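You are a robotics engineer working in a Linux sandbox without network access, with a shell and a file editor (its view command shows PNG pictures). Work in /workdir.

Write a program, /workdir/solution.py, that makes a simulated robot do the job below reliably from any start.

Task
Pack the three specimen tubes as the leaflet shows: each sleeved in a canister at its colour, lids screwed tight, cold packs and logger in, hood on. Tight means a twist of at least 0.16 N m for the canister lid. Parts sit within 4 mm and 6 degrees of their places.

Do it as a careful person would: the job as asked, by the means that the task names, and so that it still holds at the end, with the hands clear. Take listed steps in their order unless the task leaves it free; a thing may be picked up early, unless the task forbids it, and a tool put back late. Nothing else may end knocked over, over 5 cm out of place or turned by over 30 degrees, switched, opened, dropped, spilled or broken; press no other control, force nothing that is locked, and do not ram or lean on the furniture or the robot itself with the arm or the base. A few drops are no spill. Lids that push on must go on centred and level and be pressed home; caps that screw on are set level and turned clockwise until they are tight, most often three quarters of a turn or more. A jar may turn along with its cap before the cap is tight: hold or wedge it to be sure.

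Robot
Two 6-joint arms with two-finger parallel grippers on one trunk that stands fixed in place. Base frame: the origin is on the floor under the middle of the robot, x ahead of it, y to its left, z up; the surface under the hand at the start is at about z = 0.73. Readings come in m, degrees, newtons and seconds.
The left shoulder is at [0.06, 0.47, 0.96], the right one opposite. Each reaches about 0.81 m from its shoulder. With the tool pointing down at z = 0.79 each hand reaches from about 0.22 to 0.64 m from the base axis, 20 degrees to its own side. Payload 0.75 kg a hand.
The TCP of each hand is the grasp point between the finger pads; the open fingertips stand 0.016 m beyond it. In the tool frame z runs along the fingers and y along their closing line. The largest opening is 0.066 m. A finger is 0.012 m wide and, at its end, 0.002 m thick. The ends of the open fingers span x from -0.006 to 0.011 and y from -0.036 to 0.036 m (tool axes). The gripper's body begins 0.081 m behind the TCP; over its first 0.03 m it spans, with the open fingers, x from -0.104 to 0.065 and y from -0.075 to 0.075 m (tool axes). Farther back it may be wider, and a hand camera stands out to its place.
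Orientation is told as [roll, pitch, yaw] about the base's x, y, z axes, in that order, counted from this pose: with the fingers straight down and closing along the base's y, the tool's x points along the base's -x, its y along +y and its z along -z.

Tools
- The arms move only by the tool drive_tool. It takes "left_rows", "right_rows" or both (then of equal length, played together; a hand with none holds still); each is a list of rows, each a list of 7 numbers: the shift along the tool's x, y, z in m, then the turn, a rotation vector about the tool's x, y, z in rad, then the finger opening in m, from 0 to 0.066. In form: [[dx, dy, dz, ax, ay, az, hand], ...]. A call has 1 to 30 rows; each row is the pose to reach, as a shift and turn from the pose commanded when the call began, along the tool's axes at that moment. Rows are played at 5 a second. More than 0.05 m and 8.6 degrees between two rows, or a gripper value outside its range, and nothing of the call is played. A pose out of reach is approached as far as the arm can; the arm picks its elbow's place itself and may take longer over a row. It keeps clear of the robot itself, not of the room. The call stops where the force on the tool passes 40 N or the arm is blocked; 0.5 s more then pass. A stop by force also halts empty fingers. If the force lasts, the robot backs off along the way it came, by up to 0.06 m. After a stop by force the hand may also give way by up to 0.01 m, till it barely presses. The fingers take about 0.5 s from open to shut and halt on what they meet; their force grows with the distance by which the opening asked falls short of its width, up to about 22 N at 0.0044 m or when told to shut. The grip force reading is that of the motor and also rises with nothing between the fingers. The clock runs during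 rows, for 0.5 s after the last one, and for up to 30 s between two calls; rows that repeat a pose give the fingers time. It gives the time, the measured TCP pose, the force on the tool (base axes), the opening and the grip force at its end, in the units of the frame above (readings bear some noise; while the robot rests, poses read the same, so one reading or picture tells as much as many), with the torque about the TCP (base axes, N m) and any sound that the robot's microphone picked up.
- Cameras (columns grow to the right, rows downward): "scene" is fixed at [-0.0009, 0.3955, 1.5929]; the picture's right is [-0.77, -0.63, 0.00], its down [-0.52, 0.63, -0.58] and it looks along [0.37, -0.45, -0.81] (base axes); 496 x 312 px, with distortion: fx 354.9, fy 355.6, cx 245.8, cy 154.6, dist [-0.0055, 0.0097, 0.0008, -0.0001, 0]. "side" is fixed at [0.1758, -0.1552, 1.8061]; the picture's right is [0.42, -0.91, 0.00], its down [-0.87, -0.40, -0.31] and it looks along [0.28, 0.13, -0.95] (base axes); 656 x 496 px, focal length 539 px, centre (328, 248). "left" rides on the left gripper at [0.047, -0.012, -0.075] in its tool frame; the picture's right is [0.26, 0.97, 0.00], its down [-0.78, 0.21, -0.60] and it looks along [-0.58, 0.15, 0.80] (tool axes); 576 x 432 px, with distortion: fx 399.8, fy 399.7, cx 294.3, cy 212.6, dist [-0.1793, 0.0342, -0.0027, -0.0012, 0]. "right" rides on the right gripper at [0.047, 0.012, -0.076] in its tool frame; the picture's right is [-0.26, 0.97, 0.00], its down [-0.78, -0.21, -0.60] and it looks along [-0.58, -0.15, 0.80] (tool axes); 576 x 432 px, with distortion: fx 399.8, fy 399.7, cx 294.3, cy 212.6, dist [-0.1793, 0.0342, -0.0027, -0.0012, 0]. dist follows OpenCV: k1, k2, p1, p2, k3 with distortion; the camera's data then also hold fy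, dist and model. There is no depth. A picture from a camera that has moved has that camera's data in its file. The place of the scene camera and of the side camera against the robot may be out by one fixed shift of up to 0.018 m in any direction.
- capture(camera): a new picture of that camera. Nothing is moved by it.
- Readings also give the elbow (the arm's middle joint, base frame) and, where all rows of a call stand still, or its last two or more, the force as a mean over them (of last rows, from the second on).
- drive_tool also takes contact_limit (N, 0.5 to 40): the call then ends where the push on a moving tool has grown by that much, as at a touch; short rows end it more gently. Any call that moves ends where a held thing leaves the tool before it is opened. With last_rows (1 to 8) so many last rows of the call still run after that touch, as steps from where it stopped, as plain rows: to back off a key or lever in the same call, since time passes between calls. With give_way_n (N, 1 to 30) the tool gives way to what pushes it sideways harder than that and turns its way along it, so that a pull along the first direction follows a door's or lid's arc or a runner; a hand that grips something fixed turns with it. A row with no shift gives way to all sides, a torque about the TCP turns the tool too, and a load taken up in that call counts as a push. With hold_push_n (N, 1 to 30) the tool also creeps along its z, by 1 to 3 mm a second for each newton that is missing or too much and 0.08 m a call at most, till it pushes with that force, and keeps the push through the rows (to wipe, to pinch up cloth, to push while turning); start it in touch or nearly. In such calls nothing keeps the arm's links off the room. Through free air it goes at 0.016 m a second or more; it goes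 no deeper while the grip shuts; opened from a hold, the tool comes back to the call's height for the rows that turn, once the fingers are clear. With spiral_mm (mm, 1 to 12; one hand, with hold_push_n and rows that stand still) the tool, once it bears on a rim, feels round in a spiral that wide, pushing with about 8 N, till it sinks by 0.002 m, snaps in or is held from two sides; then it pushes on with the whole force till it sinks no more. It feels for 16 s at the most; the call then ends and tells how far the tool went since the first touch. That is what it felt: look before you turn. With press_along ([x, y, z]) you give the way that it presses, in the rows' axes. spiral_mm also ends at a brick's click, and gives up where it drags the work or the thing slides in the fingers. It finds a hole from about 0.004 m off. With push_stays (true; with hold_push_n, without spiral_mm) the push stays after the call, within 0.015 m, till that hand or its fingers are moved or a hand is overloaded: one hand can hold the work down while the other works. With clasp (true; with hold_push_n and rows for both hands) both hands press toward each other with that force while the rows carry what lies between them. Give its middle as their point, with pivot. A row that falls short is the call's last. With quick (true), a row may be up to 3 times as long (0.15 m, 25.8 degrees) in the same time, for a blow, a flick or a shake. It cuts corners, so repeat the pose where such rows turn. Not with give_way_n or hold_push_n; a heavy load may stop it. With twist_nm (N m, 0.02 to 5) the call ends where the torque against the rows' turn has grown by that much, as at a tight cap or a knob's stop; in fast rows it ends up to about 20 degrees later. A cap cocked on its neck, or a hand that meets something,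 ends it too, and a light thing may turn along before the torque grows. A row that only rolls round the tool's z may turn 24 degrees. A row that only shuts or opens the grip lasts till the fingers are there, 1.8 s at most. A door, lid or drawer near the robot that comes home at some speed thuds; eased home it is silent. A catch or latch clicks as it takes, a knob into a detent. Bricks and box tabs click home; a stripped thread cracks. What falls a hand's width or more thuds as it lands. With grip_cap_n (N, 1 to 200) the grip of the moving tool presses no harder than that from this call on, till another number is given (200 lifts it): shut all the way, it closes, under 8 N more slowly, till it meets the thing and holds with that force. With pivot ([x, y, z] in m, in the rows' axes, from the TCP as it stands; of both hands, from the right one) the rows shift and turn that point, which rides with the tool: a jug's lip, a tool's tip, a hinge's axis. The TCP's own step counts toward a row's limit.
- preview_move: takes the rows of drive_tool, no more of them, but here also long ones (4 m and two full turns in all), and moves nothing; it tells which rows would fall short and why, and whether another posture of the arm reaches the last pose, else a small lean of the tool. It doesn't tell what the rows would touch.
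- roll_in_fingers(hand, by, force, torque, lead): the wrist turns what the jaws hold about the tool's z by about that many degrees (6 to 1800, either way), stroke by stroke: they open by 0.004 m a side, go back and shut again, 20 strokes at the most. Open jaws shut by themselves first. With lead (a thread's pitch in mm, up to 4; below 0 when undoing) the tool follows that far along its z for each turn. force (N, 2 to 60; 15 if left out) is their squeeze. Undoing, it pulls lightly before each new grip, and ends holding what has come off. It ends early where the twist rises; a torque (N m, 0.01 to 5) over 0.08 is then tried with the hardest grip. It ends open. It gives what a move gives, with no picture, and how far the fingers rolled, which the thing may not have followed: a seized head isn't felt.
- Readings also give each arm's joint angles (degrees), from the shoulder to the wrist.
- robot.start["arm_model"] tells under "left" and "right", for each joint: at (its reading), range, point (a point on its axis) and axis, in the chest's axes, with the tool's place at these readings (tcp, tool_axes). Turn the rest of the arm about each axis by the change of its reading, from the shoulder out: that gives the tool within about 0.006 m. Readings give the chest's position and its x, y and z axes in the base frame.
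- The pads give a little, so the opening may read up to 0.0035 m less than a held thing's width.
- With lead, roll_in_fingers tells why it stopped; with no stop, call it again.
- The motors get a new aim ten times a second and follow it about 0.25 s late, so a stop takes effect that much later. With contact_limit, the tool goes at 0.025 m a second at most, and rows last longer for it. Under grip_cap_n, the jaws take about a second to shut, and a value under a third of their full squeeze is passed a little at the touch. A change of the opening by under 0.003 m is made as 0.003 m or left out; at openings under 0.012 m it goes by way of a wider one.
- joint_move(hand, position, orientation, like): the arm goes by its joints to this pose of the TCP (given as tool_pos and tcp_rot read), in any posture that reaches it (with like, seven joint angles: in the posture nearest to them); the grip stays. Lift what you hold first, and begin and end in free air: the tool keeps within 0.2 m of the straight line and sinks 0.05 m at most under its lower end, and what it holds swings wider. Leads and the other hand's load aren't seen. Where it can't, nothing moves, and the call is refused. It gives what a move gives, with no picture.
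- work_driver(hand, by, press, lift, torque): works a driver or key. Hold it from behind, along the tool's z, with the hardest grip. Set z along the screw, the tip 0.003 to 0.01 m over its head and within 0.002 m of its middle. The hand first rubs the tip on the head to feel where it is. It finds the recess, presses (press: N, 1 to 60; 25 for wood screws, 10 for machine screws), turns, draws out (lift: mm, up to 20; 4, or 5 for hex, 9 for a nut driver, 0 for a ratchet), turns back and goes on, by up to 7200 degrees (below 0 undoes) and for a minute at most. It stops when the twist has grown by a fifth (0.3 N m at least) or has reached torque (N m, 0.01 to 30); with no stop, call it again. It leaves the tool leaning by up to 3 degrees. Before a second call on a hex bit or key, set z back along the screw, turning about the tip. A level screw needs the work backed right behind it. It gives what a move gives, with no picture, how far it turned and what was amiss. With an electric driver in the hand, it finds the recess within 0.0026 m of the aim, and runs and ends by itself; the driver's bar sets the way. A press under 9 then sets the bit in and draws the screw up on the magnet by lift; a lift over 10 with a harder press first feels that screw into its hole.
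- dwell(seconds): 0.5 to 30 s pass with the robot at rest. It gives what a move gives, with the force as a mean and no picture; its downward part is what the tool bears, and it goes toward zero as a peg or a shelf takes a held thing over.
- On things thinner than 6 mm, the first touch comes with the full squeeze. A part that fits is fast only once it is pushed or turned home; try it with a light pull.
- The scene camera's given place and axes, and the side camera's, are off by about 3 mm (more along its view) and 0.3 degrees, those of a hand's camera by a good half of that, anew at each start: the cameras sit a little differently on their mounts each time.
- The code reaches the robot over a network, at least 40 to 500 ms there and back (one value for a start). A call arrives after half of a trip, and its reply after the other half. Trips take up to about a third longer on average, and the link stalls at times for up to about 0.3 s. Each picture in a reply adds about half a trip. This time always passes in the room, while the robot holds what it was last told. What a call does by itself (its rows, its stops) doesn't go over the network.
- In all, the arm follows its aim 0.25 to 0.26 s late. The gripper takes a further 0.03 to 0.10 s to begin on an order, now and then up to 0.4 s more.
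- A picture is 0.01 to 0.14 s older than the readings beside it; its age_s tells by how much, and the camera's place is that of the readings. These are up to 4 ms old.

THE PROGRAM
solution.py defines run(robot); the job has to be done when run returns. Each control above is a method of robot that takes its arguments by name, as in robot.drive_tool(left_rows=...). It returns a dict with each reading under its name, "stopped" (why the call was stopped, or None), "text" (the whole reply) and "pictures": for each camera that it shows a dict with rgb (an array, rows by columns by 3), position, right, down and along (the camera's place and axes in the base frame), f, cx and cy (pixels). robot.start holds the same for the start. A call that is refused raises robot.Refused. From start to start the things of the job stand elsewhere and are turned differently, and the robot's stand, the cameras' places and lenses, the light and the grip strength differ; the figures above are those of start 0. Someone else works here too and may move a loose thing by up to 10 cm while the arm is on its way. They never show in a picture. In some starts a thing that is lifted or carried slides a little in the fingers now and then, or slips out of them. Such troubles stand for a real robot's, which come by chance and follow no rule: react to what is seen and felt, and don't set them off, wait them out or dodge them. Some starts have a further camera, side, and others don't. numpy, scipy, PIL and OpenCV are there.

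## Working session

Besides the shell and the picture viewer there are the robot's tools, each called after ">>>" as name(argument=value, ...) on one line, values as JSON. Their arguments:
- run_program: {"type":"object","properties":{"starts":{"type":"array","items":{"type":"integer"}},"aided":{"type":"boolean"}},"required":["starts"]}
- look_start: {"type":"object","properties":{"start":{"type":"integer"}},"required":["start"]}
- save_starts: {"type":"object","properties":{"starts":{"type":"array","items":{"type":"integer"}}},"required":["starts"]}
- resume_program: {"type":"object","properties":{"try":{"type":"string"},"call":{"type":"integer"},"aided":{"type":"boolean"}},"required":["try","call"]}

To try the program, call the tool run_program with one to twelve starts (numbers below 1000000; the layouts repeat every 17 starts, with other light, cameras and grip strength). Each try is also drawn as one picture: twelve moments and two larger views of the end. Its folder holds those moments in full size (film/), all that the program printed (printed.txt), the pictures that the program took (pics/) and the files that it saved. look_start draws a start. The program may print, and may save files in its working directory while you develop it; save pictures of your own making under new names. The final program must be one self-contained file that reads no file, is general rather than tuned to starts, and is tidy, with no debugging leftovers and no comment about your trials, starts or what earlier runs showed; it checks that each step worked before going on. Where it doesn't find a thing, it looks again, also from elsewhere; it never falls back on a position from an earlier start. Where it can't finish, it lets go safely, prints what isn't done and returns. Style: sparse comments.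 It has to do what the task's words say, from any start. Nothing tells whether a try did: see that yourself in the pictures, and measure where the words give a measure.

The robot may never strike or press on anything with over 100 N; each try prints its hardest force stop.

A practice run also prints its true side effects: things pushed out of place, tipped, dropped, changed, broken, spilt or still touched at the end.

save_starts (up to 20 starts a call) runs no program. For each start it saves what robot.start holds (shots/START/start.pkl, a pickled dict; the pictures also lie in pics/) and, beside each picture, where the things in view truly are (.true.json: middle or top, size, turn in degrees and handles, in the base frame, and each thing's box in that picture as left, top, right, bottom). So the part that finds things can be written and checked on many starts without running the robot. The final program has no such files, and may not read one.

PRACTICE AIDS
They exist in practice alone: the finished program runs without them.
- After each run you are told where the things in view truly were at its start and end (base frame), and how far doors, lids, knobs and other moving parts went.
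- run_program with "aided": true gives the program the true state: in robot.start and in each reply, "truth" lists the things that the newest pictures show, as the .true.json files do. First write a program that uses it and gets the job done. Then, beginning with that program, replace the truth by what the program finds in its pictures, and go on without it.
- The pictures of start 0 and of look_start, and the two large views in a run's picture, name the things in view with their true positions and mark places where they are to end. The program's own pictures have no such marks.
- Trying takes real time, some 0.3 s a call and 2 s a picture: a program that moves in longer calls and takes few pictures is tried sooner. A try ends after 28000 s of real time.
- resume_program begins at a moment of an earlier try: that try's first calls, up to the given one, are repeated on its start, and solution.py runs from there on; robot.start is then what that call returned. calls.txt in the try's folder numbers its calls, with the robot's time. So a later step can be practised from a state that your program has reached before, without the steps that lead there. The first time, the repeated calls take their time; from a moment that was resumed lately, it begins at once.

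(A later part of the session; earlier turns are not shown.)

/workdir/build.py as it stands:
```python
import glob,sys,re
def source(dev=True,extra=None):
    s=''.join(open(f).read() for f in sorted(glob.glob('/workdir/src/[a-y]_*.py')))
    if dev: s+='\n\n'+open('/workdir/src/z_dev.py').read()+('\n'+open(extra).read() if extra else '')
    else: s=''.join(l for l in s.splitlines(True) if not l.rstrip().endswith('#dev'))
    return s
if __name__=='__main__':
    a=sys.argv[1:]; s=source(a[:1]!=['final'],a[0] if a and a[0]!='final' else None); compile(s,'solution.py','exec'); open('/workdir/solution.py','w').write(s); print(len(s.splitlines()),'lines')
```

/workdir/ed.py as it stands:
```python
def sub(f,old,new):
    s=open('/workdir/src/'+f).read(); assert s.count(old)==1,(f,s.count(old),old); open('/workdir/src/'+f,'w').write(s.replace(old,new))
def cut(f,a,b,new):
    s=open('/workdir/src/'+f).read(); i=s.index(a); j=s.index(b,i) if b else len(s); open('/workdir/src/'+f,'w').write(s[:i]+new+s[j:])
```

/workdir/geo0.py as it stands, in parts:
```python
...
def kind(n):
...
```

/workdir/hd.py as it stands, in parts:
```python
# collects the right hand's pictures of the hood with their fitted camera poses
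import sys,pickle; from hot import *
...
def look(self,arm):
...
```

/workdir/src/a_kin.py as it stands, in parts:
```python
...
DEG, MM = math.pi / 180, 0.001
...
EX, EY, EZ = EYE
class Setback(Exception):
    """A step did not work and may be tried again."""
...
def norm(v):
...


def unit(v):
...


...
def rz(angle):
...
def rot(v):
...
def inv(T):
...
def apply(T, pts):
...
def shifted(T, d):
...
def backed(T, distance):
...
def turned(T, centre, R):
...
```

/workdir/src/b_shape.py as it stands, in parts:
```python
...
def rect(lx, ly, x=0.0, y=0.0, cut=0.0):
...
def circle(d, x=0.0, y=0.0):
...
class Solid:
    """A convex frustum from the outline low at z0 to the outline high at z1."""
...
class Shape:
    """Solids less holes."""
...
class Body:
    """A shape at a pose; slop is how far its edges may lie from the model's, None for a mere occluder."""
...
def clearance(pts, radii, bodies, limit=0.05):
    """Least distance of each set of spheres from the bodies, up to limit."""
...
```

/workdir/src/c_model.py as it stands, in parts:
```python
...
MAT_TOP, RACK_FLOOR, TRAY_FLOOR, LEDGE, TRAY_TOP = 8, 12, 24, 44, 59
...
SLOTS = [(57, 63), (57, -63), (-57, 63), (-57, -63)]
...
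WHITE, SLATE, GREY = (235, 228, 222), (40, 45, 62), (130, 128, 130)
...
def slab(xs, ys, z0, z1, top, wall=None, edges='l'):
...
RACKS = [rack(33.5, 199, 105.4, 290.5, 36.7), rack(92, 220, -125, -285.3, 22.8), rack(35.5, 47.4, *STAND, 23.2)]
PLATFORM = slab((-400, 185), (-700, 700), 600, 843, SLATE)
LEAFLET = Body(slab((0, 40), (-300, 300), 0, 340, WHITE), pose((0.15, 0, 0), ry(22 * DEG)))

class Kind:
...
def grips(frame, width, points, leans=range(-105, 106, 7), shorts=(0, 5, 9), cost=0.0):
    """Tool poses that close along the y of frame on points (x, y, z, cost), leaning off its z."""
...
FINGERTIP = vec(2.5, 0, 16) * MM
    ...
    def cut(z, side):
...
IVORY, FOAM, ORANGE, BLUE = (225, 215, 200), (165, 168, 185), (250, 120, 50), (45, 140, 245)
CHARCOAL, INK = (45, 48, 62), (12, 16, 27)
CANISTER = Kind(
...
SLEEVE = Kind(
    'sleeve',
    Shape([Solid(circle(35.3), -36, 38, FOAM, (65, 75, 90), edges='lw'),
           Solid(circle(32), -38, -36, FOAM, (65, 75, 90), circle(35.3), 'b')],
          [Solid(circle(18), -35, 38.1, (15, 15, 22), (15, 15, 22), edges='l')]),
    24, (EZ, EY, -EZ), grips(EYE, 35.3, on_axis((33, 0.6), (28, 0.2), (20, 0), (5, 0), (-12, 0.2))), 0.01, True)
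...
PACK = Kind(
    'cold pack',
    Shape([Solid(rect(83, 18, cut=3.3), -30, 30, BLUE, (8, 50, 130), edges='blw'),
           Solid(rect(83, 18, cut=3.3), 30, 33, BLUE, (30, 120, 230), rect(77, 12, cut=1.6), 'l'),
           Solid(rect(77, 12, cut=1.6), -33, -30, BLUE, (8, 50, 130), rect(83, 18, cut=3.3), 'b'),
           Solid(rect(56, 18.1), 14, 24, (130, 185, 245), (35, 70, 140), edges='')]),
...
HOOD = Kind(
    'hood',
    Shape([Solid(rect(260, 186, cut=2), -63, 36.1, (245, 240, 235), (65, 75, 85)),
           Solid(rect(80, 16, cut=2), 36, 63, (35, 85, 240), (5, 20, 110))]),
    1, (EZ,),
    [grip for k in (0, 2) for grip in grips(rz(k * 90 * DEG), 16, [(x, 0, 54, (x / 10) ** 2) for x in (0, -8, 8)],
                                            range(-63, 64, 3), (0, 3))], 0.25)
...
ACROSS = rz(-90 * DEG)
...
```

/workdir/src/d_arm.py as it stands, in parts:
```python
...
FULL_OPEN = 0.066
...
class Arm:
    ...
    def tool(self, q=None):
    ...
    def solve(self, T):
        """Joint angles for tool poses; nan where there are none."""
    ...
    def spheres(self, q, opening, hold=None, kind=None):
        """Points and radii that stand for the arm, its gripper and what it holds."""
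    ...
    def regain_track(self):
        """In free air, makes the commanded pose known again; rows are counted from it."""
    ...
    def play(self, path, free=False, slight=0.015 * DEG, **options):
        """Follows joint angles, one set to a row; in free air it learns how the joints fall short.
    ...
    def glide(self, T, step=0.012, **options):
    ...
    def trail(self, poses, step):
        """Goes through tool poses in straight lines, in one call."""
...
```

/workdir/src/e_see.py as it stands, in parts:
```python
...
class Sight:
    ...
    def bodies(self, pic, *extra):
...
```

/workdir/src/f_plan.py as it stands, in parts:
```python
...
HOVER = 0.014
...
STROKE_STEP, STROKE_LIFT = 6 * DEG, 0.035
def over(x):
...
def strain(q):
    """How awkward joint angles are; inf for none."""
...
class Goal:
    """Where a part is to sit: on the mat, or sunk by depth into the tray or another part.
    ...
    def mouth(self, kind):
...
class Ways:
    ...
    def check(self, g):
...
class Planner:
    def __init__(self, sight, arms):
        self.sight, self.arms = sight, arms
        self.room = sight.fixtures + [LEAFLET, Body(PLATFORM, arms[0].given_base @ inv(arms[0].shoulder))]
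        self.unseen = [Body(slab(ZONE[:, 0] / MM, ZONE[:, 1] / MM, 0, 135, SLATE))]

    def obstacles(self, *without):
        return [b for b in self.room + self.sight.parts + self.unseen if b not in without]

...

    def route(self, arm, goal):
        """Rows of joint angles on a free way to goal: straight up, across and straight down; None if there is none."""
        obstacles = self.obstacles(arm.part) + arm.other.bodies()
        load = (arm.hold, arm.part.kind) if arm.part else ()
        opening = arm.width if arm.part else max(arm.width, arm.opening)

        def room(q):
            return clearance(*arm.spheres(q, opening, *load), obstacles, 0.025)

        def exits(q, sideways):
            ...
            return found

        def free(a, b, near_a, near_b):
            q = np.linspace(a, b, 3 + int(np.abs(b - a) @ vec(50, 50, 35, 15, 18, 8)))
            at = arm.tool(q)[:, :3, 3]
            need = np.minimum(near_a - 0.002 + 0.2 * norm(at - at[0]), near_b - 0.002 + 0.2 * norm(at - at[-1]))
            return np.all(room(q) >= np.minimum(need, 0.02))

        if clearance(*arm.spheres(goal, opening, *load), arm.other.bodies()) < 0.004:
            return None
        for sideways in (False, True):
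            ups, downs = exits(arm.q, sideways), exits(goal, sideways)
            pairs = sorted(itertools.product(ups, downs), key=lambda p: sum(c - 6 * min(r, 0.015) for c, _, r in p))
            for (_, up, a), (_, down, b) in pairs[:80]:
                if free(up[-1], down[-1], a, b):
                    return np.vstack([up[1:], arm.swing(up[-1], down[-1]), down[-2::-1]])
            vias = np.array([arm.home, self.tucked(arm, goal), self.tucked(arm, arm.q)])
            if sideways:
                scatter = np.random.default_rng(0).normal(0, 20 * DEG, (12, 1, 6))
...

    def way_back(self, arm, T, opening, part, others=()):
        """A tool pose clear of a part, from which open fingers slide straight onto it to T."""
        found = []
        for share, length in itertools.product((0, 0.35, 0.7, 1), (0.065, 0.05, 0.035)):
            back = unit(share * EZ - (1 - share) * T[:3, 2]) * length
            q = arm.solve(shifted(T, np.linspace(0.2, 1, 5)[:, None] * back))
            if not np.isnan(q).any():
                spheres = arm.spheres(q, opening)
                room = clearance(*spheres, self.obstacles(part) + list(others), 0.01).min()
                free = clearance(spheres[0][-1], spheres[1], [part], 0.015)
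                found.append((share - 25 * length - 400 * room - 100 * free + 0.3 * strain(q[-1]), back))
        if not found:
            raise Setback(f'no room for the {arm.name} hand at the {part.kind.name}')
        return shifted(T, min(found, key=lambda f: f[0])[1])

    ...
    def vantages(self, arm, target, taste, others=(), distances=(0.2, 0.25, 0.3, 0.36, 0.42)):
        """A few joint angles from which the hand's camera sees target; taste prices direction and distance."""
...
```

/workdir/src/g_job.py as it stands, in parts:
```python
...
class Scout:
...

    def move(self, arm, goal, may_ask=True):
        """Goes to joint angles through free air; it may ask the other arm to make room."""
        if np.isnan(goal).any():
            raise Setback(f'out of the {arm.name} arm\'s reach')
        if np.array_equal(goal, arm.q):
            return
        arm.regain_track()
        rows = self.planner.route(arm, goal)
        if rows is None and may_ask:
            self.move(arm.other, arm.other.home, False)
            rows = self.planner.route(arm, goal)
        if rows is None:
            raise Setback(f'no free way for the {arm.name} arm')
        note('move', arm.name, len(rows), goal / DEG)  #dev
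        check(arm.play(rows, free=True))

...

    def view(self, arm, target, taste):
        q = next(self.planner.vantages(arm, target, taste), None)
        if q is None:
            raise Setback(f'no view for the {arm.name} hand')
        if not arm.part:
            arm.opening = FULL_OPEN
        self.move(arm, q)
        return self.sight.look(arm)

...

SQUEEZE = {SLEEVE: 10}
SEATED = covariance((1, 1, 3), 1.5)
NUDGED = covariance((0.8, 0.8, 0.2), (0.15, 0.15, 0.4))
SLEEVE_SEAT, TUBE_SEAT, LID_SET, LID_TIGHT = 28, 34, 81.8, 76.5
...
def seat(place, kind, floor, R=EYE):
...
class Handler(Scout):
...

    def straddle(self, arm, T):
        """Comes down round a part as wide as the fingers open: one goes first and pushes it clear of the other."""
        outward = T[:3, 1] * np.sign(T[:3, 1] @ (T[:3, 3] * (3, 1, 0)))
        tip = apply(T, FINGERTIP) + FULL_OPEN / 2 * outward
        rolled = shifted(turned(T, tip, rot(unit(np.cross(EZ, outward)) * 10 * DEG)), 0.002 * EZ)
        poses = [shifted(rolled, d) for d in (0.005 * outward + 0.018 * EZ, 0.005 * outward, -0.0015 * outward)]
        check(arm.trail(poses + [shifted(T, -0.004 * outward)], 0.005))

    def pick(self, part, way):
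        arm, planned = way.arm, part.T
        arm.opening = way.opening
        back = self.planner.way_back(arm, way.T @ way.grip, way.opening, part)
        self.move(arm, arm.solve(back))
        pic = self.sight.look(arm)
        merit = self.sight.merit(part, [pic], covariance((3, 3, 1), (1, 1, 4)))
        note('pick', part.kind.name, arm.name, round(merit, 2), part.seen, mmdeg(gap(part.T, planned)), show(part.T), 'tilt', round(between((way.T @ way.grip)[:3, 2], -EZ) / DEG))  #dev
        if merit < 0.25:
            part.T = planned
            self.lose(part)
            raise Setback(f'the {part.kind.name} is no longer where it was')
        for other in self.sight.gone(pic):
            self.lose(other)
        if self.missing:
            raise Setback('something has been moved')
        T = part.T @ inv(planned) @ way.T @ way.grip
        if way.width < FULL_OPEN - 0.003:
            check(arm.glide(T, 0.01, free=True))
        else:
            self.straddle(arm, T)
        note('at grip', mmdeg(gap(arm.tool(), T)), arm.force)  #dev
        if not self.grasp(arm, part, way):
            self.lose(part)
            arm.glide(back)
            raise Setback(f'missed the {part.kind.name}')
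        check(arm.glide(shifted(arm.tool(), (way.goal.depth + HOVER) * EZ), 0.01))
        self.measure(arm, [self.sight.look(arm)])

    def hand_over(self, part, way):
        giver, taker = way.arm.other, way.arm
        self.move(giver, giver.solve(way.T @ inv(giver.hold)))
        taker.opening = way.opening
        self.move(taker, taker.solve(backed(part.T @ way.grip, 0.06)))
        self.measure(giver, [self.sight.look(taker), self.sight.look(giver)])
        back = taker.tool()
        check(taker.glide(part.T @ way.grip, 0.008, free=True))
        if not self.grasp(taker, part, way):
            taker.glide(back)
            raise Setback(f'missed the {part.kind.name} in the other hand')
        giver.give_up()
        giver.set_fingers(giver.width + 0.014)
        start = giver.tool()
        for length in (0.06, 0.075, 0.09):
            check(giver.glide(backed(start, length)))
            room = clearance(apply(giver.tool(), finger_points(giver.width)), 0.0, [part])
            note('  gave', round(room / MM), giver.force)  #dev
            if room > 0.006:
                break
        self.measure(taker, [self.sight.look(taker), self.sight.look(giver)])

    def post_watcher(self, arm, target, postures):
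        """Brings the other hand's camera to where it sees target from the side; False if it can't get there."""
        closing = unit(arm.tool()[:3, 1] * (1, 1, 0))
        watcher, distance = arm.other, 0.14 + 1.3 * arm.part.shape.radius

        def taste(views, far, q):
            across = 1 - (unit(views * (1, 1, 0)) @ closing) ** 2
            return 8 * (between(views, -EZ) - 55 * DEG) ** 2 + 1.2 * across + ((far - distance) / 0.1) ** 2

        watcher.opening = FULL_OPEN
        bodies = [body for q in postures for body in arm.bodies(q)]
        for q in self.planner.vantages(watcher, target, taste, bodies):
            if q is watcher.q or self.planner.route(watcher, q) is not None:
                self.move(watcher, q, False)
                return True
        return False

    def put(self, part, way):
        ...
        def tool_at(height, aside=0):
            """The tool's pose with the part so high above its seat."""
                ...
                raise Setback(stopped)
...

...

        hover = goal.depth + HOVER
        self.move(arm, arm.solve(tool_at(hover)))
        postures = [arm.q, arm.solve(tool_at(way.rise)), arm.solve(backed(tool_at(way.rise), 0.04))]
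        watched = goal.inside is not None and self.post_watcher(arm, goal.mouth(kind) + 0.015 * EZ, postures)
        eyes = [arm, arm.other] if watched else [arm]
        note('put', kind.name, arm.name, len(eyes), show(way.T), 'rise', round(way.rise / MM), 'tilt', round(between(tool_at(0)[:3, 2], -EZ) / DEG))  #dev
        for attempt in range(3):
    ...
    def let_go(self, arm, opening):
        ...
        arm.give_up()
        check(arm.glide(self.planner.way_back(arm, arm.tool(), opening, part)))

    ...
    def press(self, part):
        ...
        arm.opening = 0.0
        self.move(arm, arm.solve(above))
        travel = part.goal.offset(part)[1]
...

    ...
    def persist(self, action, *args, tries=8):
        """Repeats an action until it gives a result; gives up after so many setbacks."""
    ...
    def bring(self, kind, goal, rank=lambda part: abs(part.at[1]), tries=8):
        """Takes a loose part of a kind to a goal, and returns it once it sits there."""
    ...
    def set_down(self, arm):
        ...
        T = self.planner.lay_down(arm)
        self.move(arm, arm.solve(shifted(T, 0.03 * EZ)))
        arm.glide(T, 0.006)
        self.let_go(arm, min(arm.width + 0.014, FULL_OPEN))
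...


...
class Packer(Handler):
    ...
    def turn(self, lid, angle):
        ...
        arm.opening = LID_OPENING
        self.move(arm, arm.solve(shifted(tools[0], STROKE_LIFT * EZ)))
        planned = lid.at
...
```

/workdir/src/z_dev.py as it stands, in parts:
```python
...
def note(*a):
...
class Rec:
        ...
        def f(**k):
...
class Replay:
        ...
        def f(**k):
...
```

```bash
cd /workdir && grep -v '^#' runs/010_start1/notes.txt | cut -c1-190 | sed 's/Nothing was moved.//; s/right hand//'
```

```text
-0.55 0 0.745  would fall short: row 21, 22, 23, 24, 25, 26, 27, 28, 29, 30 (row 21: the arm would meet the robot's body; short by 0.006 m and 0.0 degrees; no clear posture reaches
-0.55 0 0.775  would fall short: row 24, 25, 26, 27, 28, 29, 30 (row 24: the arm would meet the robot's body; short by 0.003 m and 0.0 degrees; no clear posture reaches the last po
-0.55 0 0.8  would fall short: row 26, 27, 28, 29, 30 (row 26: the arm would meet the robot's body; short by 0.007 m and 0.0 degrees; no clear posture reaches the last pose from he
-0.55 45 0.745  would fall short: row 21, 22, 23, 24, 25, 26, 27, 28, 29, 30 (row 21: the arm would meet the robot's body; short by 0.005 m and 0.0 degrees; no clear posture reache
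-0.55 45 0.775  would fall short: row 22, 23, 24, 25, 26, 27, 28, 29, 30 (row 22: the arm would meet the robot's body; short by 0.008 m and 0.0 degrees; no clear posture reaches th
-0.55 45 0.8  would fall short: row 23, 24, 25, 26, 27, 28, 29, 30 (row 23: the arm would meet the robot's body; short by 0.005 m and 0.0 degrees; no clear posture reaches the last
-0.55 90 0.745  would fall short: row 19, 20, 21, 22, 23, 24, 25, 26, 27, 28, 29, 30 (row 19: the arm would meet the robot's body; short by 0.007 m and 0.0 degrees; no clear postur
-0.55 90 0.775  would fall short: row 22, 23, 24, 25, 26, 27, 28, 29, 30 (row 22: the arm would meet the robot's body; short by 0.006 m and 0.0 degrees; no clear posture reaches th
-0.55 90 0.8  would fall short: row 23, 24, 25, 26, 27, 28, 29, 30 (row 23: the arm would meet the robot's body; short by 0.008 m and 0.0 degrees; no clear posture reaches the last
-0.55 135 0.745  would fall short: row 21, 22, 23, 24, 25, 26, 27, 28, 29, 30 (row 21: the arm would meet the robot's body; short by 0.006 m and 0.0 degrees; no clear posture reach
-0.55 135 0.775  would fall short: row 22, 23, 24, 25, 26, 27, 28, 29, 30 (row 22: the arm would meet the robot's body; short by 0.006 m and 0.0 degrees; no clear posture reaches t
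-0.55 135 0.8  would fall short: row 23, 24, 25, 26, 27, 28, 29, 30 (row 23: the arm would meet the robot's body; short by 0.007 m and 0.0 degrees; no clear posture reaches the las
-0.47 0 0.745  would fall short: row 21, 22, 23, 24, 25, 26, 27, 28, 29, 30 (row 21: the arm would meet the robot's body; short by 0.006 m and 0.0 degrees; no clear posture reaches
-0.47 0 0.775  would fall short: row 23, 24, 25, 26, 27, 28, 29, 30 (row 23: the arm would meet the robot's body; short by 0.007 m and 0.0 degrees; no clear posture reaches the las
-0.47 0 0.8  would fall short: row 24, 25, 26, 27, 28, 29, 30 (row 24: the arm would meet the robot's body; short by 0.006 m and 0.0 degrees; no clear posture reaches the last pose
-0.47 45 0.745  would fall short: row 21, 22, 23, 24, 25, 26, 27, 28, 29, 30 (row 21: the arm would meet the robot's body; short by 0.005 m and 0.0 degrees; no clear posture reache
-0.47 45 0.775  would fall short: row 22, 23, 24, 25, 26, 27, 28, 29, 30 (row 22: the arm would meet the robot's body; short by 0.008 m and 0.0 degrees; no clear posture reaches th
-0.47 45 0.8  would fall short: row 23, 24, 25, 26, 27, 28, 29, 30 (row 23: the arm would meet the robot's body; short by 0.006 m and 0.0 degrees; no clear posture reaches the last
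-0.47 90 0.745  would fall short: row 19, 20, 21, 22, 23, 24, 25, 26, 27, 28, 29, 30 (row 19: the arm would meet the robot's body; short by 0.007 m and 0.0 degrees; no clear postur
-0.47 90 0.775  would fall short: row 20, 21, 22, 23, 24, 25, 26, 27, 28, 29, 30 (row 20: the arm would meet the robot's body; short by 0.005 m and 0.0 degrees; no clear posture re
-0.47 90 0.8  would fall short: row 21, 22, 23, 24, 25, 26, 27, 28, 29, 30 (row 21: the arm would meet the robot's body; short by 0.008 m and 0.0 degrees; no clear posture reaches 
-0.47 135 0.745  would fall short: row 18, 19, 20, 21, 22, 23, 24, 25, 26, 27, 28, 29, 30 (row 18: the arm would meet the robot's body; short by 0.004 m and 0.0 degrees; no clear p
-0.47 135 0.775  would fall short: row 19, 20, 21, 22, 23, 24, 25, 26, 27, 28, 29, 30 (row 19: the arm would meet the robot's body; short by 0.004 m and 0.0 degrees; no clear postu
-0.47 135 0.8  would fall short: row 21, 22, 23, 24, 25, 26, 27, 28, 29, 30 (row 21: the arm would meet the robot's body; short by 0.003 m and 0.0 degrees; no clear posture reaches
-0.3 0 0.745  would fall short: row 21, 22, 23, 24, 25, 26, 27, 28, 29, 30 (row 21: the arm would meet the robot's body; short by 0.006 m and 0.0 degrees; no clear posture reaches 
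-0.3 0 0.775  would fall short: row 28, 29, 30 (row 28: the arm would meet the robot's body; short by 0.004 m and 0.0 degrees; no clear posture reaches the last pose from here; it 
-0.3 0 0.8  would fall short: row 30 (row 30: the arm would meet the robot's body; short by 0.004 m and 0.0 degrees; no clear posture reaches the last pose from here; it does with 
-0.3 45 0.745  would fall short: row 21, 22, 23, 24, 25, 26, 27, 28, 29, 30 (row 21: the arm would meet the robot's body; short by 0.005 m and 0.0 degrees; no clear posture reaches
-0.3 45 0.775  would fall short: row 22, 23, 24, 25, 26, 27, 28, 29, 30 (row 22: the arm would meet the robot's body; short by 0.008 m and 0.0 degrees; no clear posture reaches the
-0.3 45 0.8  would fall short: row 24, 25, 26, 27, 28, 29, 30 (row 24: the arm would meet the robot's body; short by 0.007 m and 0.0 degrees; no clear posture reaches the last pose
-0.3 90 0.745  would fall short: row 19, 20, 21, 22, 23, 24, 25, 26, 27, 28, 29, 30 (row 19: the arm would meet the robot's body; short by 0.007 m and 0.0 degrees; no clear posture
-0.3 90 0.775  would fall short: row 22, 23, 24, 25, 26, 27, 28, 29, 30 (row 22: the arm would meet the robot's body; short by 0.005 m and 0.0 degrees; no clear posture reaches the
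-0.3 90 0.8  would fall short: row 23, 24, 25, 26, 27, 28, 29, 30 (row 23: the arm would meet the robot's body; short by 0.006 m and 0.0 degrees; no clear posture reaches the last 
-0.3 135 0.745  would fall short: row 21, 22, 23, 24, 25, 26, 27, 28, 29, 30 (row 21: the arm would meet the robot's body; short by 0.005 m and 1.0 degrees; no clear posture reache
-0.3 135 0.775  would fall short: row 22, 23, 24, 25, 26, 27, 28, 29, 30 (row 22: the arm would meet the robot's body; short by 0.007 m and 1.0 degrees; no clear posture reaches th
-0.3 135 0.8  would fall short: row 21, 22, 23, 24, 25, 26, 27, 28, 29, 30 (row 21: joint 6 at its end (1 is at the shoulder); short by 0.007 m and 1.0 degrees; no clear posture re
```

```bash
cd /workdir && export OMP_NUM_THREADS=1 && python - <<'E'
from ed import *
sub('c_model.py','''PLATFORM = slab((-400, 185), (-700, 700), 600, 843, SLATE)
''','''PEDESTAL = Shape([Solid(rect(520, 960, -140), -360, -113, SLATE), Solid(circle(212), -114, -65, SLATE)])
''')
sub('c_model.py','''    Shape([Solid(rect(260, 186, cut=2), -63, 36.1, (245, 240, 235), (65, 75, 85)),
           Solid(rect(80, 16, cut=2), 36, 63, (35, 85, 240), (5, 20, 110))]),
    1, (EZ,),
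    [grip for k in (0, 2) for grip in grips(rz(k * 90 * DEG), 16,''','''    Shape([Solid(rect(259.6, 185, cut=2), -63, 37.1, (245, 240, 235), (65, 75, 85)),
           Solid(rect(79.5, 19.6, cut=2), 37, 61, NAVY, (5, 20, 110), edges='bw'),
           Solid(rect(79.5, 19.6, cut=2), 61, 63, NAVY, (25, 70, 220), rect(75.5, 15.6, cut=1), 'b')]),
    1, (EZ,),
    [grip for k in (0, 2) for grip in grips(rz(k * 90 * DEG), 20,''')
sub('c_model.py','CHARCOAL, INK = (45, 48, 62), (12, 16, 27)','CHARCOAL, INK, NAVY = (45, 48, 62), (12, 16, 27), (35, 85, 240)')
sub('f_plan.py','''        self.room = sight.fixtures + [LEAFLET, Body(PLATFORM, arms[0].given_base @ inv(arms[0].shoulder))]
''','')
sub('f_plan.py','''        return [b for b in self.room + self.sight.parts + self.unseen if b not in without]''',
'''        room = self.sight.fixtures + [LEAFLET] + [Body(PEDESTAL, arm.base) for arm in self.arms]
        return [b for b in room + self.sight.parts + self.unseen if b not in without]''')
sub('f_plan.py','''        if clearance(*arm.spheres(goal, opening, *load), arm.other.bodies()) < 0.004:
            return None
''','''        if clearance(*arm.spheres(goal, opening, *load), arm.other.bodies(), margin) < margin:
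            return None
''')
sub('f_plan.py','''    def route(self, arm, goal):
        """Rows of joint angles on a free way to goal: straight up, across and straight down; None if there is none."""''',
'''    def route(self, arm, goal, margin=0.02):
        """Rows of joint angles on a free way to goal: straight up, across and straight down.

        None if there is no such way, or if the other arm is within a margin of the goal.
        """''')
sub('f_plan.py','''                room = clearance(*spheres, self.obstacles(part) + list(others), 0.01).min()
''','''                room = min(clearance(*spheres, self.obstacles(part), 0.01).min(),
                           clearance(*spheres, arm.other.bodies() * shy, 0.02).min() - 0.01)
''')
sub('f_plan.py','def way_back(self, arm, T, opening, part, others=()):','def way_back(self, arm, T, opening, part, shy=False):')
cut('g_job.py','    def move(self, arm, goal, may_ask=True):','    def view(self','''    def move(self, arm, goal, margin=0.02):
        """Goes to joint angles through free air; the other arm makes way, or leaves a margin free round the goal."""
        if np.isnan(goal).any():
            raise Setback(f'out of the {arm.name} arm\\'s reach')
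        for to_park in (arm.other, arm, arm.other, None):
            if self.travel(arm, goal, margin):
                return
            if to_park:
                self.travel(to_park, to_park.home)
        raise Setback(f'no free way for the {arm.name} arm')

    def travel(self, arm, goal, margin=0.02):
        """Goes to joint angles if the way is free."""
        if norm(goal - arm.q) > (0.03 if goal is arm.home else 0):
            arm.regain_track()
            rows = self.planner.route(arm, goal, margin)
            if rows is None:
                return False
            note('move', arm.name, len(rows), goal / DEG)  #dev
            check(arm.play(rows, free=True))
        return True

    def park(self, arm):
        self.move(arm, arm.home)

''')
cut('g_job.py','    def straddle(self, arm, T):','    def pick(self','''    def straddle(self, arm, part, T):
        """Comes down round a part as wide as the fingers open: one goes first and pushes it clear of the other."""
        found = []
        for outward in (T[:3, 1], -T[:3, 1]):
            tip = apply(T, FINGERTIP) + FULL_OPEN / 2 * outward
            rolled = shifted(turned(T, tip, rot(unit(np.cross(EZ, outward)) * 10 * DEG)), 0.002 * EZ)
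            poses = [shifted(rolled, d) for d in (0.005 * outward + 0.018 * EZ, 0.005 * outward, -0.0015 * outward)]
            poses.append(shifted(T, -0.004 * outward))
            q, obstacles = arm.solve(np.array(poses)), self.planner.obstacles(part)
            room = min(clearance(*arm.spheres(q, FULL_OPEN), obstacles, 0.006).min(),
                       clearance(apply(shifted(part.T, (-0.004 * outward) * (1, 1, 0) + 0.002 * EZ), part.kind.skin),
                                 0.0, obstacles, 0.001) + 0.005)
            found.append((strain(q).max() + over((0.006 - room) / 0.002), poses))
        note('straddle', [round(f[0], 1) for f in found])  #dev
        check(arm.trail(min(found, key=lambda f: f[0])[1], 0.005))

''')
sub('g_job.py','self.straddle(arm, T)','self.straddle(arm, part, T)')
sub('g_job.py','''        self.move(arm, arm.solve(back))
        pic = self.sight.look(arm)''','''        self.move(arm, arm.solve(back), ELBOW_ROOM)
        pic = self.sight.look(arm)''')
sub('g_job.py','''        self.move(taker, taker.solve(backed(part.T @ way.grip, 0.06)))''','''        self.move(taker, taker.solve(backed(part.T @ way.grip, 0.06)), 0.004)''')
sub('g_job.py','''        self.move(giver, giver.solve(way.T @ inv(giver.hold)))''','''        self.move(giver, giver.solve(way.T @ inv(giver.hold)), 0.04)''')
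sub('g_job.py','''        for q in self.planner.vantages(watcher, target, taste, bodies):
            if q is watcher.q or self.planner.route(watcher, q) is not None:
                self.move(watcher, q, False)
                return True
        return False
''','''        return any(self.travel(watcher, q) for q in self.planner.vantages(watcher, target, taste, bodies))
''')
sub('g_job.py','''        self.move(arm, arm.solve(tool_at(hover)))
        postures''','''        self.move(arm, arm.solve(tool_at(hover)), 0.03)
        postures''')
sub('g_job.py','''        eyes = [arm, arm.other] if watched else [arm]
''','''        if not watched:
            self.park(arm.other)
        eyes = [arm, arm.other] if watched else [arm]
''')
sub('g_job.py','self.planner.way_back(arm, arm.tool(), opening, part)','self.planner.way_back(arm, arm.tool(), opening, part, shy=True)')
sub('g_job.py','''        self.move(arm, arm.solve(above))''','''        self.move(arm, arm.solve(above), ELBOW_ROOM)''')
sub('g_job.py','''        self.move(arm, arm.solve(shifted(T, 0.03 * EZ)))
        arm.glide(T, 0.006)''','''        self.move(arm, arm.solve(shifted(T, 0.03 * EZ)), ELBOW_ROOM)
        arm.glide(T, 0.006)''')
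sub('g_job.py','''        self.move(arm, arm.solve(shifted(tools[0], STROKE_LIFT * EZ)))''','''        self.park(arm.other)
        self.move(arm, arm.solve(shifted(tools[0], STROKE_LIFT * EZ)))''')
sub('g_job.py','''SQUEEZE = {SLEEVE: 10}
''','''SQUEEZE = {SLEEVE: 10}
ELBOW_ROOM = 0.09
''')
E
grep -n "PLATFORM\|\.room\b" src/*.py *.py | grep -v "^solution\|^old" ; cat > x6.py <<'E'
def steps(self):
    yield 'finding the parts'
    labels, tray = self.persist(self.survey, tries=3), self.sight.tray
    yield 'cold packs in'
    n = sum(p.kind is PACK and abs(p.T[2, 2]) < .5 for p in self.sight.parts)
    for place in sorted(SLOTS, key=lambda p: (-p[1], -p[0]))[:max(n, 1)]:
        self.bring(PACK, Goal(seat(place, PACK, TRAY_FLOOR, ACROSS), 0.035, 0.024, tray, lean=True), lambda part: abs(part.T[2, 2]) > 0.5, tries=4)
    yield 'hood on'
    self.bring(HOOD, Goal(seat((0, 0), HOOD, LEDGE, ACROSS.T), 0.09, 0.0, tray, snug=0.015), tries=3)
Packer.steps = steps
E
python build.py x6.py; cat dry.py | head -50
```

```text
2409 lines
# planner dry run on true layouts with ideal kinematics
import build,dev,sys,time; exec(build.source())
class R: pass
def world(s):
    r=R(); r.start=dev.start(s); o=dev.off(s)+[.455,-.07,.73]; W=pose(o); S=Sight(); A=[Arm(r,h,W) for h in('left','right')]; A[0].other,A[1].other=A[1],A[0]
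    for a in A: a.q=a.home
    K={'square':CANISTER,'sleeve':SLEEVE,'lid':LID,'pack':PACK,'logger':LOGGER,'hood':HOOD,**TUBES}
    for t in dev.truth(s):
        k=[K[w] for w in t['name'].split() if w in K][-1] if 'lid' not in t['name'] else LID
        T=pose(np.array(t['centre'])-o,rz(t['yaw']*DEG)@(rx(90*DEG) if t['tilt']>60 else EYE)); 
        if t['tilt']>60 and k is SLEEVE: T=pose(T[:3,3],rx(-90*DEG))
        S.parts.append(Part(k,T))
    for y in(.29,.2): S.parts.append(Part(LID,pose((-.135,y,.033))))
    return S,A
def goals(S):
    t=S.tray
    for p in POCKETS[::-1]: yield CANISTER,Goal(seat(p,CANISTER,24),.035,.012,t)
    for p in POCKETS[::-1]: yield SLEEVE,Goal(seat(p,SLEEVE,28),.063,.02,t)
    for p,c in list(zip(POCKETS,COLOURS))[::-1]: yield TUBES[c],Goal(seat(p,TUBES[c],34),.07,.02,t)
    for p in POCKETS[::-1]: yield LID,Goal(seat(p,LID,77),.047,0,t)
    for p in sorted(SLOTS,key=lambda p:(-p[1],-p[0])): yield PACK,Goal(seat(p,PACK,24,ACROSS),.035,.024,t,lean=True)
    yield LOGGER,Goal(seat(LOGGER_SLOT,LOGGER,24,ACROSS),.035,.02,t)
    yield HOOD,Goal(seat((0,0),HOOD,44,ACROSS),.09,0,t)
for s in map(int,sys.argv[1:]) if __name__=='__main__' else ():
    S,A=world(s); P=Planner(S,A); P.unseen=[]; t0=time.time(); out=[]
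    for kind,goal in goals(S):
        c=sorted([p for p in S.parts if p.kind is kind and not p.placed],key=lambda p:(abs(p.T[2,2])>.5 if kind is PACK else 0,abs(p.at[1]))); t=time.time()
        part=c[0]; txt=''
        d=lambda w:'%s%d'%(w.arm.name[0].upper(),between((w.T@w.grip)[:3,2],-EZ)/DEG)
        for leg in range(7):
            plan=P.plan(part,goal)
            if plan.take is None: txt+=' FAIL'; break
            a=plan.take.arm
            if not part.holder:
                txt+=' [%.1f]'%plan.cost*(leg==0)+d(plan.take); a.q=a.solve(shifted(plan.take.T@plan.take.grip,.04*EZ)); a.part,a.hold,part.holder,a.width=part,inv(plan.take.grip),a,plan.take.width; continue
            a.part=None
            if plan.meet: b=a.other; txt+='~'+d(plan.meet); b.part,b.hold,part.holder,b.width=part,inv(plan.meet.grip),b,plan.meet.width; continue
            part.holder=None; part.T=plan.leave.goal.T; up=(plan.leave.T[2,3]-part.T[2,3])/MM; ln=between(plan.leave.T[:3,2],EZ)/DEG
            txt+='>'+d(plan.leave)+('+%d'%up if up>1 else '')+('/%d'%ln if ln>1 else '')
            if plan.leave.goal is goal: break
            txt+='(%d,%d)'%tuple(part.at[:2]/MM)
        part.T=goal.T; part.placed=True; part.holder=None
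        for a in A: a.part=None
        out.append(kind.name[:3]+txt+(' %.0fs'%(time.time()-t) if time.time()-t>3 else ''))
    print(s,'%.0fs'%(time.time()-t0),'; '.join(out),flush=True)
```

```bash
cd /workdir && export OMP_NUM_THREADS=1 && python - <<'E'
from ed import *
sub('g_job.py','''            if to_park:
                self.travel(to_park, to_park.home)
''','''            if to_park and self.travel(to_park, to_park.home) and to_park is not arm:
                margin = min(margin, 0.02)
''')
cut('g_job.py','        hover = goal.depth + HOVER','        eyes = [arm, arm.other]','''        hover, watched = goal.depth + HOVER, False
        if goal.inside:
            self.move(arm, arm.solve(tool_at(hover)), 0.03)
            postures = [arm.q, arm.solve(tool_at(way.rise)), arm.solve(backed(tool_at(way.rise), 0.04))]
            watched = self.post_watcher(arm, goal.mouth(kind) + 0.015 * EZ, postures)
        if not watched:
            self.move(arm, arm.solve(tool_at(hover)), ELBOW_ROOM)
''')
E
python build.py x6.py; python dry.py 1 2 5 | cut -c1-900
```

```text
2410 lines
1 136s can [3.1]L0>L0(-160,115)R0>R0+3; can [3.2]L0>L0(-160,115)R0>R0+3; can [3.0]L42>L42+8; sle [3.4]R42>R42+8; sle [3.9]L0>L0(-160,115)R0>R0+8 23s; sle [2.7]L35>L35+11; gre [6.2]L56~R85>R27+4 51s; yel [3.8]L49>L49+4 7s; red [1.7]L35>L35+7; lid [0.1]R14>R14; lid [1.6]R42>R42; lid [1.9]L42>L42; col [13.0]R14~L91~R90>R35+19 26s; col [3.2]R0>R0+16 10s; col [3.9]R7>R7+16 7s; col [3.2]R7>R7+16 4s; log [2.2]R0>R0+19; hoo [0.5]R14>R14
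2 135s can [1.6]R27>R27+8; can [3.2]L0>L0(-160,115)R0>R0+3; can [3.5]L42>L42+3; sle [3.5]R42>R42+8; sle [3.9]L0>L0(-160,115)R0>R0+8 25s; sle [2.7]L35>L35+11; gre [6.2]L56~R85>R27+4 50s; yel [3.8]L49>L49+4 7s; red [1.7]L35>L35+7; lid [0.1]R14>R14; lid [1.6]R42>R42; lid [1.9]L42>L42; col [12.5]R0~L56~R90>R35+19 27s; col [3.2]R0>R0+16 10s; col [3.9]R7>R7+16 6s; col [3.2]R7>R7+16 4s; log [2.2]R0>R0+19; hoo [0.5]R14>R14
5 104s can [3.3]L0>L0(-160,25)R7>R7+3; can [2.6]L35>L35+8; can [1.0]L14>L14+3; sle [3.9]L42>L42+11 9s; sle [2.1]L27>L27+16; sle [1.6]L14>L14+16 3s; gre [3.2]L49>L49+7; yel [1.4]L27>L27+7; red [1.0]L14>L14+7; lid [2.4]R42>R42; lid [1.3]L27>L27; lid [0.5]L14>L14; col [6.7]R7~L56>L42 23s; col [7.0]R14~L42>L42 40s; col [4.6]R27>R27+19 11s; col [2.9]R7>R7+24 8s; log [2.5]R7>R7+19 3s; hoo [1.5]R36>R36
```

>>> run_program(starts=[1,2,5,8,14,15], aided=true)

```text
start 1: the program ran to its end; ended at 269 s after 105 calls; force stops 0; side effects: none; picture: runs/011_start1/film.png
truly, at the start (base frame, m): square canister middle [0.5, 0.329, 0.767], turned 108.0 degrees; absorbent sleeve middle [0.535, 0.25, 0.776], turned -90.0 degrees; red capped specimen tube middle [0.61, 0.17, 0.786], turned -90.0 degrees; square canister middle [0.455, 0.17, 0.771], turned -90.0 degrees; absorbent sleeve middle [0.553, 0.168, 0.776], turned 4.0 degrees; yellow capped specimen tube middle [0.61, 0.09, 0.786], turned -90.0 degrees; square canister middle [0.464, 0.087, 0.771], turned 100.0 degrees; absorbent sleeve middle [0.552, 0.057, 0.776], turned -161.0 degrees; green capped specimen tube middle [0.61, 0.25, 0.786], turned -90.0 degrees; slim cold pack middle [0.27, -0.537, 0.739], turned -92.0 degrees; slim cold pack middle [0.352, -0.347, 0.775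], turned -90.0 degrees; slim cold pack middle [0.408, -0.463, 0.775], turned -90.0 degrees; slim cold pack middle [0.408, -0.347, 0.775], turned -90.0 degrees; temperature logger middle [0.35, -0.18, 0.776], turned -90.0 degrees; shipper hood middle [0.545, -0.415, 0.801], turned -90.0 degrees; canister lid middle [0.403, 0.325, 0.76], turned -33.0 degrees
truly, at the end (base frame, m): square canister middle [0.5, 0.329, 0.767], turned 108.0 degrees; absorbent sleeve middle [0.535, 0.25, 0.776], turned -90.0 degrees; red capped specimen tube middle [0.61, 0.17, 0.786], turned -90.0 degrees; square canister middle [0.455, 0.17, 0.771], turned -90.0 degrees; absorbent sleeve middle [0.553, 0.168, 0.776], turned 4.0 degrees; yellow capped specimen tube middle [0.61, 0.09, 0.786], turned -90.0 degrees; square canister middle [0.464, 0.087, 0.771], turned 100.0 degrees; absorbent sleeve middle [0.552, 0.057, 0.776], turned -161.0 degrees; green capped specimen tube middle [0.61, 0.25, 0.786], turned -90.0 degrees; slim cold pack middle [0.261, -0.536, 0.739], turned -93.0 degrees; slim cold pack middle [0.562, -0.058, 0.787], turned 90.0 degrees; slim cold pack middle [0.408, -0.463, 0.775], turned -90.0 degrees; slim cold pack middle [0.408, -0.347, 0.775], turned -90.0 degrees; temperature logger middle [0.35, -0.18, 0.776], turned -90.0 degrees; shipper hood middle [0.505, -0.121, 0.837], turned -90.0 degrees; canister lid middle [0.403, 0.325, 0.76], turned -33.0 degrees
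Packed: all steps are done.
cpu 27 setbacks 1

start 2: the program ran to its end; ended at 299 s after 110 calls; force stops 0; side effects: none; picture: runs/011_start2/film.png
truly, at the start (base frame, m): square canister middle [0.455, 0.25, 0.771], turned -90.0 degrees; absorbent sleeve middle [0.524, 0.282, 0.776], turned 12.0 degrees; red capped specimen tube middle [0.61, 0.17, 0.786], turned -90.0 degrees; square canister middle [0.455, 0.17, 0.771], turned -90.0 degrees; absorbent sleeve middle [0.535, 0.17, 0.776], turned -90.0 degrees; yellow capped specimen tube middle [0.61, 0.09, 0.786], turned -90.0 degrees; square canister middle [0.471, 0.058, 0.771], turned 119.0 degrees; absorbent sleeve middle [0.56, 0.055, 0.776], turned 43.0 degrees; green capped specimen tube middle [0.61, 0.25, 0.786], turned -90.0 degrees; slim cold pack middle [0.348, -0.599, 0.739], turned -3.0 degrees; slim cold pack middle [0.352, -0.347, 0.775], turned -90.0 degrees; slim cold pack middle [0.408, -0.463, 0.775], turned -90.0 degrees; slim cold pack middle [0.408, -0.347, 0.775], turned -90.0 degrees; temperature logger middle [0.35, -0.18, 0.776], turned -90.0 degrees; shipper hood middle [0.545, -0.415, 0.801], turned -90.0 degrees; canister lid middle [0.371, 0.282, 0.763], turned 151.0 degrees
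truly, at the end (base frame, m): square canister middle [0.455, 0.25, 0.771], turned -90.0 degrees; absorbent sleeve middle [0.524, 0.282, 0.776], turned 12.0 degrees; red capped specimen tube middle [0.61, 0.17, 0.786], turned -90.0 degrees; square canister middle [0.455, 0.17, 0.771], turned -90.0 degrees; absorbent sleeve middle [0.535, 0.17, 0.776], turned -90.0 degrees; yellow capped specimen tube middle [0.61, 0.09, 0.786], turned -90.0 degrees; square canister middle [0.471, 0.058, 0.771], turned 119.0 degrees; absorbent sleeve middle [0.56, 0.055, 0.776], turned 43.0 degrees; green capped specimen tube middle [0.61, 0.25, 0.786], turned -90.0 degrees; slim cold pack middle [0.562, -0.058, 0.787], turned -90.0 degrees; slim cold pack middle [0.352, -0.347, 0.775], turned -90.0 degrees; slim cold pack middle [0.408, -0.463, 0.775], turned -90.0 degrees; slim cold pack middle [0.408, -0.347, 0.775], turned -90.0 degrees; temperature logger middle [0.35, -0.18, 0.776], turned -90.0 degrees; shipper hood middle [0.503, -0.122, 0.837], turned -90.0 degrees; canister lid middle [0.371, 0.282, 0.763], turned 151.0 degrees
Packed: all steps are done.
cpu 41 setbacks 0

start 5: the program ran to its end; ended at 418 s after 161 calls; force stops 0; side effects: none; picture: runs/011_start5/film.png
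truly, at the start (base frame, m): square canister middle [0.455, 0.35, 0.771], turned -90.0 degrees; absorbent sleeve middle [0.535, 0.35, 0.776], turned -90.0 degrees; red capped specimen tube middle [0.61, 0.27, 0.786], turned -90.0 degrees; square canister middle [0.455, 0.27, 0.771], turned -90.0 degrees; absorbent sleeve middle [0.535, 0.27, 0.776], turned -90.0 degrees; yellow capped specimen tube middle [0.61, 0.19, 0.786], turned -90.0 degrees; square canister middle [0.455, 0.19, 0.771], turned -90.0 degrees; absorbent sleeve middle [0.535, 0.19, 0.776], turned -90.0 degrees; green capped specimen tube middle [0.61, 0.35, 0.786], turned -90.0 degrees; slim cold pack middle [0.272, -0.341, 0.739], turned -90.0 degrees; slim cold pack middle [0.352, -0.247, 0.775], turned -90.0 degrees; slim cold pack middle [0.394, -0.497, 0.739], turned 14.0 degrees; slim cold pack middle [0.408, -0.247, 0.775], turned -90.0 degrees; temperature logger middle [0.35, -0.08, 0.776], turned -90.0 degrees; shipper hood middle [0.574, -0.327, 0.801], turned -89.0 degrees; canister lid middle [0.323, 0.364, 0.763], turned 1.0 degrees
truly, at the end (base frame, m): square canister middle [0.455, 0.35, 0.771], turned -90.0 degrees; absorbent sleeve middle [0.535, 0.35, 0.776], turned -90.0 degrees; red capped specimen tube middle [0.61, 0.27, 0.786], turned -90.0 degrees; square canister middle [0.455, 0.27, 0.771], turned -90.0 degrees; absorbent sleeve middle [0.535, 0.27, 0.776], turned -90.0 degrees; yellow capped specimen tube middle [0.61, 0.19, 0.786], turned -90.0 degrees; square canister middle [0.455, 0.19, 0.771], turned -90.0 degrees; absorbent sleeve middle [0.535, 0.19, 0.776], turned -90.0 degrees; green capped specimen tube middle [0.61, 0.35, 0.786], turned -90.0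 degrees; slim cold pack middle [0.563, 0.043, 0.787], turned 90.0 degrees; slim cold pack middle [0.352, -0.247, 0.775], turned -90.0 degrees; slim cold pack middle [0.447, 0.043, 0.787], turned 90.0 degrees; slim cold pack middle [0.408, -0.247, 0.775], turned -90.0 degrees; temperature logger middle [0.35, -0.08, 0.776], turned -90.0 degrees; shipper hood middle [0.505, -0.02, 0.837], turned -90.0 degrees; canister lid middle [0.323, 0.364, 0.763], turned 1.0 degrees
Packed: all steps are done.
cpu 60 setbacks 0

start 8: the program ran to its end; ended at 338 s after 118 calls; force stops 0; side effects: none; picture: runs/011_start8/film.png
truly, at the start (base frame, m): square canister middle [0.455, 0.4, 0.771], turned -90.0 degrees; absorbent sleeve middle [0.518, 0.503, 0.747], turned 175.0 degrees; red capped specimen tube middle [0.61, 0.32, 0.786], turned -90.0 degrees; square canister middle [0.466, 0.309, 0.771], turned -74.0 degrees; absorbent sleeve middle [0.533, 0.349, 0.776], turned 157.0 degrees; yellow capped specimen tube middle [0.61, 0.24, 0.786], turned -90.0 degrees; square canister middle [0.429, 0.222, 0.771], turned -22.0 degrees; absorbent sleeve middle [0.542, 0.214, 0.776], turned 136.0 degrees; green capped specimen tube middle [0.61, 0.4, 0.786], turned -90.0 degrees; slim cold pack middle [0.316, -0.311, 0.771], turned 103.0 degrees; slim cold pack middle [0.27, -0.185, 0.739], turned 94.0 degrees; slim cold pack middle [0.408, -0.313, 0.775], turned -90.0 degrees; slim cold pack middle [0.408, -0.197, 0.775], turned -90.0 degrees; temperature logger middle [0.35, -0.03, 0.776], turned -90.0 degrees; shipper hood middle [0.545, -0.265, 0.801], turned -90.0 degrees; canister lid middle [0.36, 0.417, 0.763], turned 160.0 degrees
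truly, at the end (base frame, m): square canister middle [0.455, 0.4, 0.771], turned -90.0 degrees; absorbent sleeve middle [0.518, 0.503, 0.747], turned 175.0 degrees; red capped specimen tube middle [0.61, 0.32, 0.786], turned -90.0 degrees; square canister middle [0.466, 0.309, 0.771], turned -74.0 degrees; absorbent sleeve middle [0.533, 0.349, 0.776], turned 157.0 degrees; yellow capped specimen tube middle [0.61, 0.24, 0.786], turned -90.0 degrees; square canister middle [0.429, 0.222, 0.771], turned -22.0 degrees; absorbent sleeve middle [0.542, 0.214, 0.776], turned 135.0 degrees; green capped specimen tube middle [0.61, 0.4, 0.786], turned -90.0 degrees; slim cold pack middle [0.316, -0.311, 0.771], turned 103.0 degrees; slim cold pack middle [0.563, 0.093, 0.787], turned -90.0 degrees; slim cold pack middle [0.408, -0.313, 0.775], turned -90.0 degrees; slim cold pack middle [0.408, -0.197, 0.775], turned -90.0 degrees; temperature logger middle [0.35, -0.03, 0.776], turned -90.0 degrees; shipper hood middle [0.506, 0.031, 0.837], turned -91.0 degrees; canister lid middle [0.36, 0.417, 0.763], turned 160.0 degrees
Packed: all steps are done.
cpu 54 setbacks 0

start 14: the program ran to its end; ended at 351 s after 129 calls; force stops 0; side effects: none; picture: runs/011_start14/film.png
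truly, at the start (base frame, m): square canister middle [0.467, 0.384, 0.771], turned -64.0 degrees; absorbent sleeve middle [0.543, 0.399, 0.776], turned 66.0 degrees; red capped specimen tube middle [0.61, 0.27, 0.786], turned -90.0 degrees; square canister middle [0.464, 0.262, 0.771], turned 11.0 degrees; absorbent sleeve middle [0.567, 0.304, 0.776], turned 88.0 degrees; yellow capped specimen tube middle [0.61, 0.19, 0.786], turned -90.0 degrees; square canister middle [0.458, 0.168, 0.771], turned 58.0 degrees; absorbent sleeve middle [0.531, 0.176, 0.776], turned 153.0 degrees; green capped specimen tube middle [0.61, 0.35, 0.786], turned -90.0 degrees; slim cold pack middle [0.32, -0.494, 0.742], turned 135.0 degrees; slim cold pack middle [0.311, -0.299, 0.771], turned -88.0 degrees; slim cold pack middle [0.408, -0.363, 0.775], turned -90.0 degrees; slim cold pack middle [0.408, -0.247, 0.775], turned -90.0 degrees; temperature logger middle [0.35, -0.08, 0.776], turned -90.0 degrees; shipper hood middle [0.545, -0.315, 0.801], turned -90.0 degrees; canister lid middle [0.366, 0.416, 0.761], turned 171.0 degrees
truly, at the end (base frame, m): square canister middle [0.467, 0.384, 0.771], turned -64.0 degrees; absorbent sleeve middle [0.543, 0.399, 0.776], turned 66.0 degrees; red capped specimen tube middle [0.61, 0.27, 0.786], turned -90.0 degrees; square canister middle [0.464, 0.262, 0.771], turned 11.0 degrees; absorbent sleeve middle [0.567, 0.304, 0.776], turned 88.0 degrees; yellow capped specimen tube middle [0.61, 0.19, 0.786], turned -90.0 degrees; square canister middle [0.458, 0.168, 0.771], turned 58.0 degrees; absorbent sleeve middle [0.531, 0.176, 0.776], turned 153.0 degrees; green capped specimen tube middle [0.61, 0.35, 0.786], turned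 -90.0 degrees; slim cold pack middle [0.561, 0.044, 0.787], turned 90.0 degrees; slim cold pack middle [0.311, -0.299, 0.771], turned -88.0 degrees; slim cold pack middle [0.408, -0.363, 0.775], turned -90.0 degrees; slim cold pack middle [0.408, -0.247, 0.775], turned -90.0 degrees; temperature logger middle [0.35, -0.08, 0.776], turned -90.0 degrees; shipper hood middle [0.506, -0.019, 0.837], turned -90.0 degrees; canister lid middle [0.366, 0.416, 0.761], turned 171.0 degrees
Packed: all steps are done.
cpu 68 setbacks 2

start 15: the program ran to its end; ended at 300 s after 118 calls; force stops 0; side effects: none; picture: runs/011_start15/film.png
truly, at the start (base frame, m): square canister middle [0.518, 0.403, 0.771], turned -99.0 degrees; absorbent sleeve middle [0.588, 0.335, 0.776], turned -61.0 degrees; red capped specimen tube middle [0.66, 0.27, 0.786], turned -90.0 degrees; square canister middle [0.505, 0.27, 0.771], turned -90.0 degrees; absorbent sleeve middle [0.585, 0.27, 0.776], turned -90.0 degrees; yellow capped specimen tube middle [0.66, 0.19, 0.786], turned -90.0 degrees; square canister middle [0.505, 0.19, 0.771], turned -90.0 degrees; absorbent sleeve middle [0.562, 0.176, 0.776], turned -164.0 degrees; green capped specimen tube middle [0.66, 0.35, 0.786], turned -90.0 degrees; slim cold pack middle [0.376, -0.495, 0.742], turned 145.0 degrees; slim cold pack middle [0.402, -0.247, 0.775], turned -90.0 degrees; slim cold pack middle [0.458, -0.363, 0.775], turned -90.0 degrees; slim cold pack middle [0.458, -0.247, 0.775], turned -90.0 degrees; temperature logger middle [0.4, -0.08, 0.776], turned -90.0 degrees; shipper hood middle [0.595, -0.315, 0.801], turned -90.0 degrees; canister lid middle [0.369, 0.391, 0.763], turned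 -108.0 degrees
truly, at the end (base frame, m): square canister middle [0.518, 0.403, 0.771], turned -99.0 degrees; absorbent sleeve middle [0.588, 0.335, 0.776], turned -61.0 degrees; red capped specimen tube middle [0.66, 0.27, 0.786], turned -90.0 degrees; square canister middle [0.505, 0.27, 0.771], turned -90.0 degrees; absorbent sleeve middle [0.585, 0.27, 0.776], turned -90.0 degrees; yellow capped specimen tube middle [0.66, 0.19, 0.786], turned -90.0 degrees; square canister middle [0.505, 0.19, 0.771], turned -90.0 degrees; absorbent sleeve middle [0.562, 0.176, 0.776], turned -164.0 degrees; green capped specimen tube middle [0.66, 0.35, 0.786], turned -90.0 degrees; slim cold pack middle [0.612, 0.043, 0.787], turned 91.0 degrees; slim cold pack middle [0.402, -0.247, 0.775], turned -90.0 degrees; slim cold pack middle [0.458, -0.363, 0.775], turned -90.0 degrees; slim cold pack middle [0.458, -0.247, 0.775], turned -90.0 degrees; temperature logger middle [0.4, -0.08, 0.776], turned -90.0 degrees; shipper hood middle [0.555, -0.019, 0.837], turned -91.0 degrees; canister lid middle [0.369, 0.391, 0.763], turned -108.0 degrees
Packed: all steps are done.
cpu 34 setbacks 1
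```

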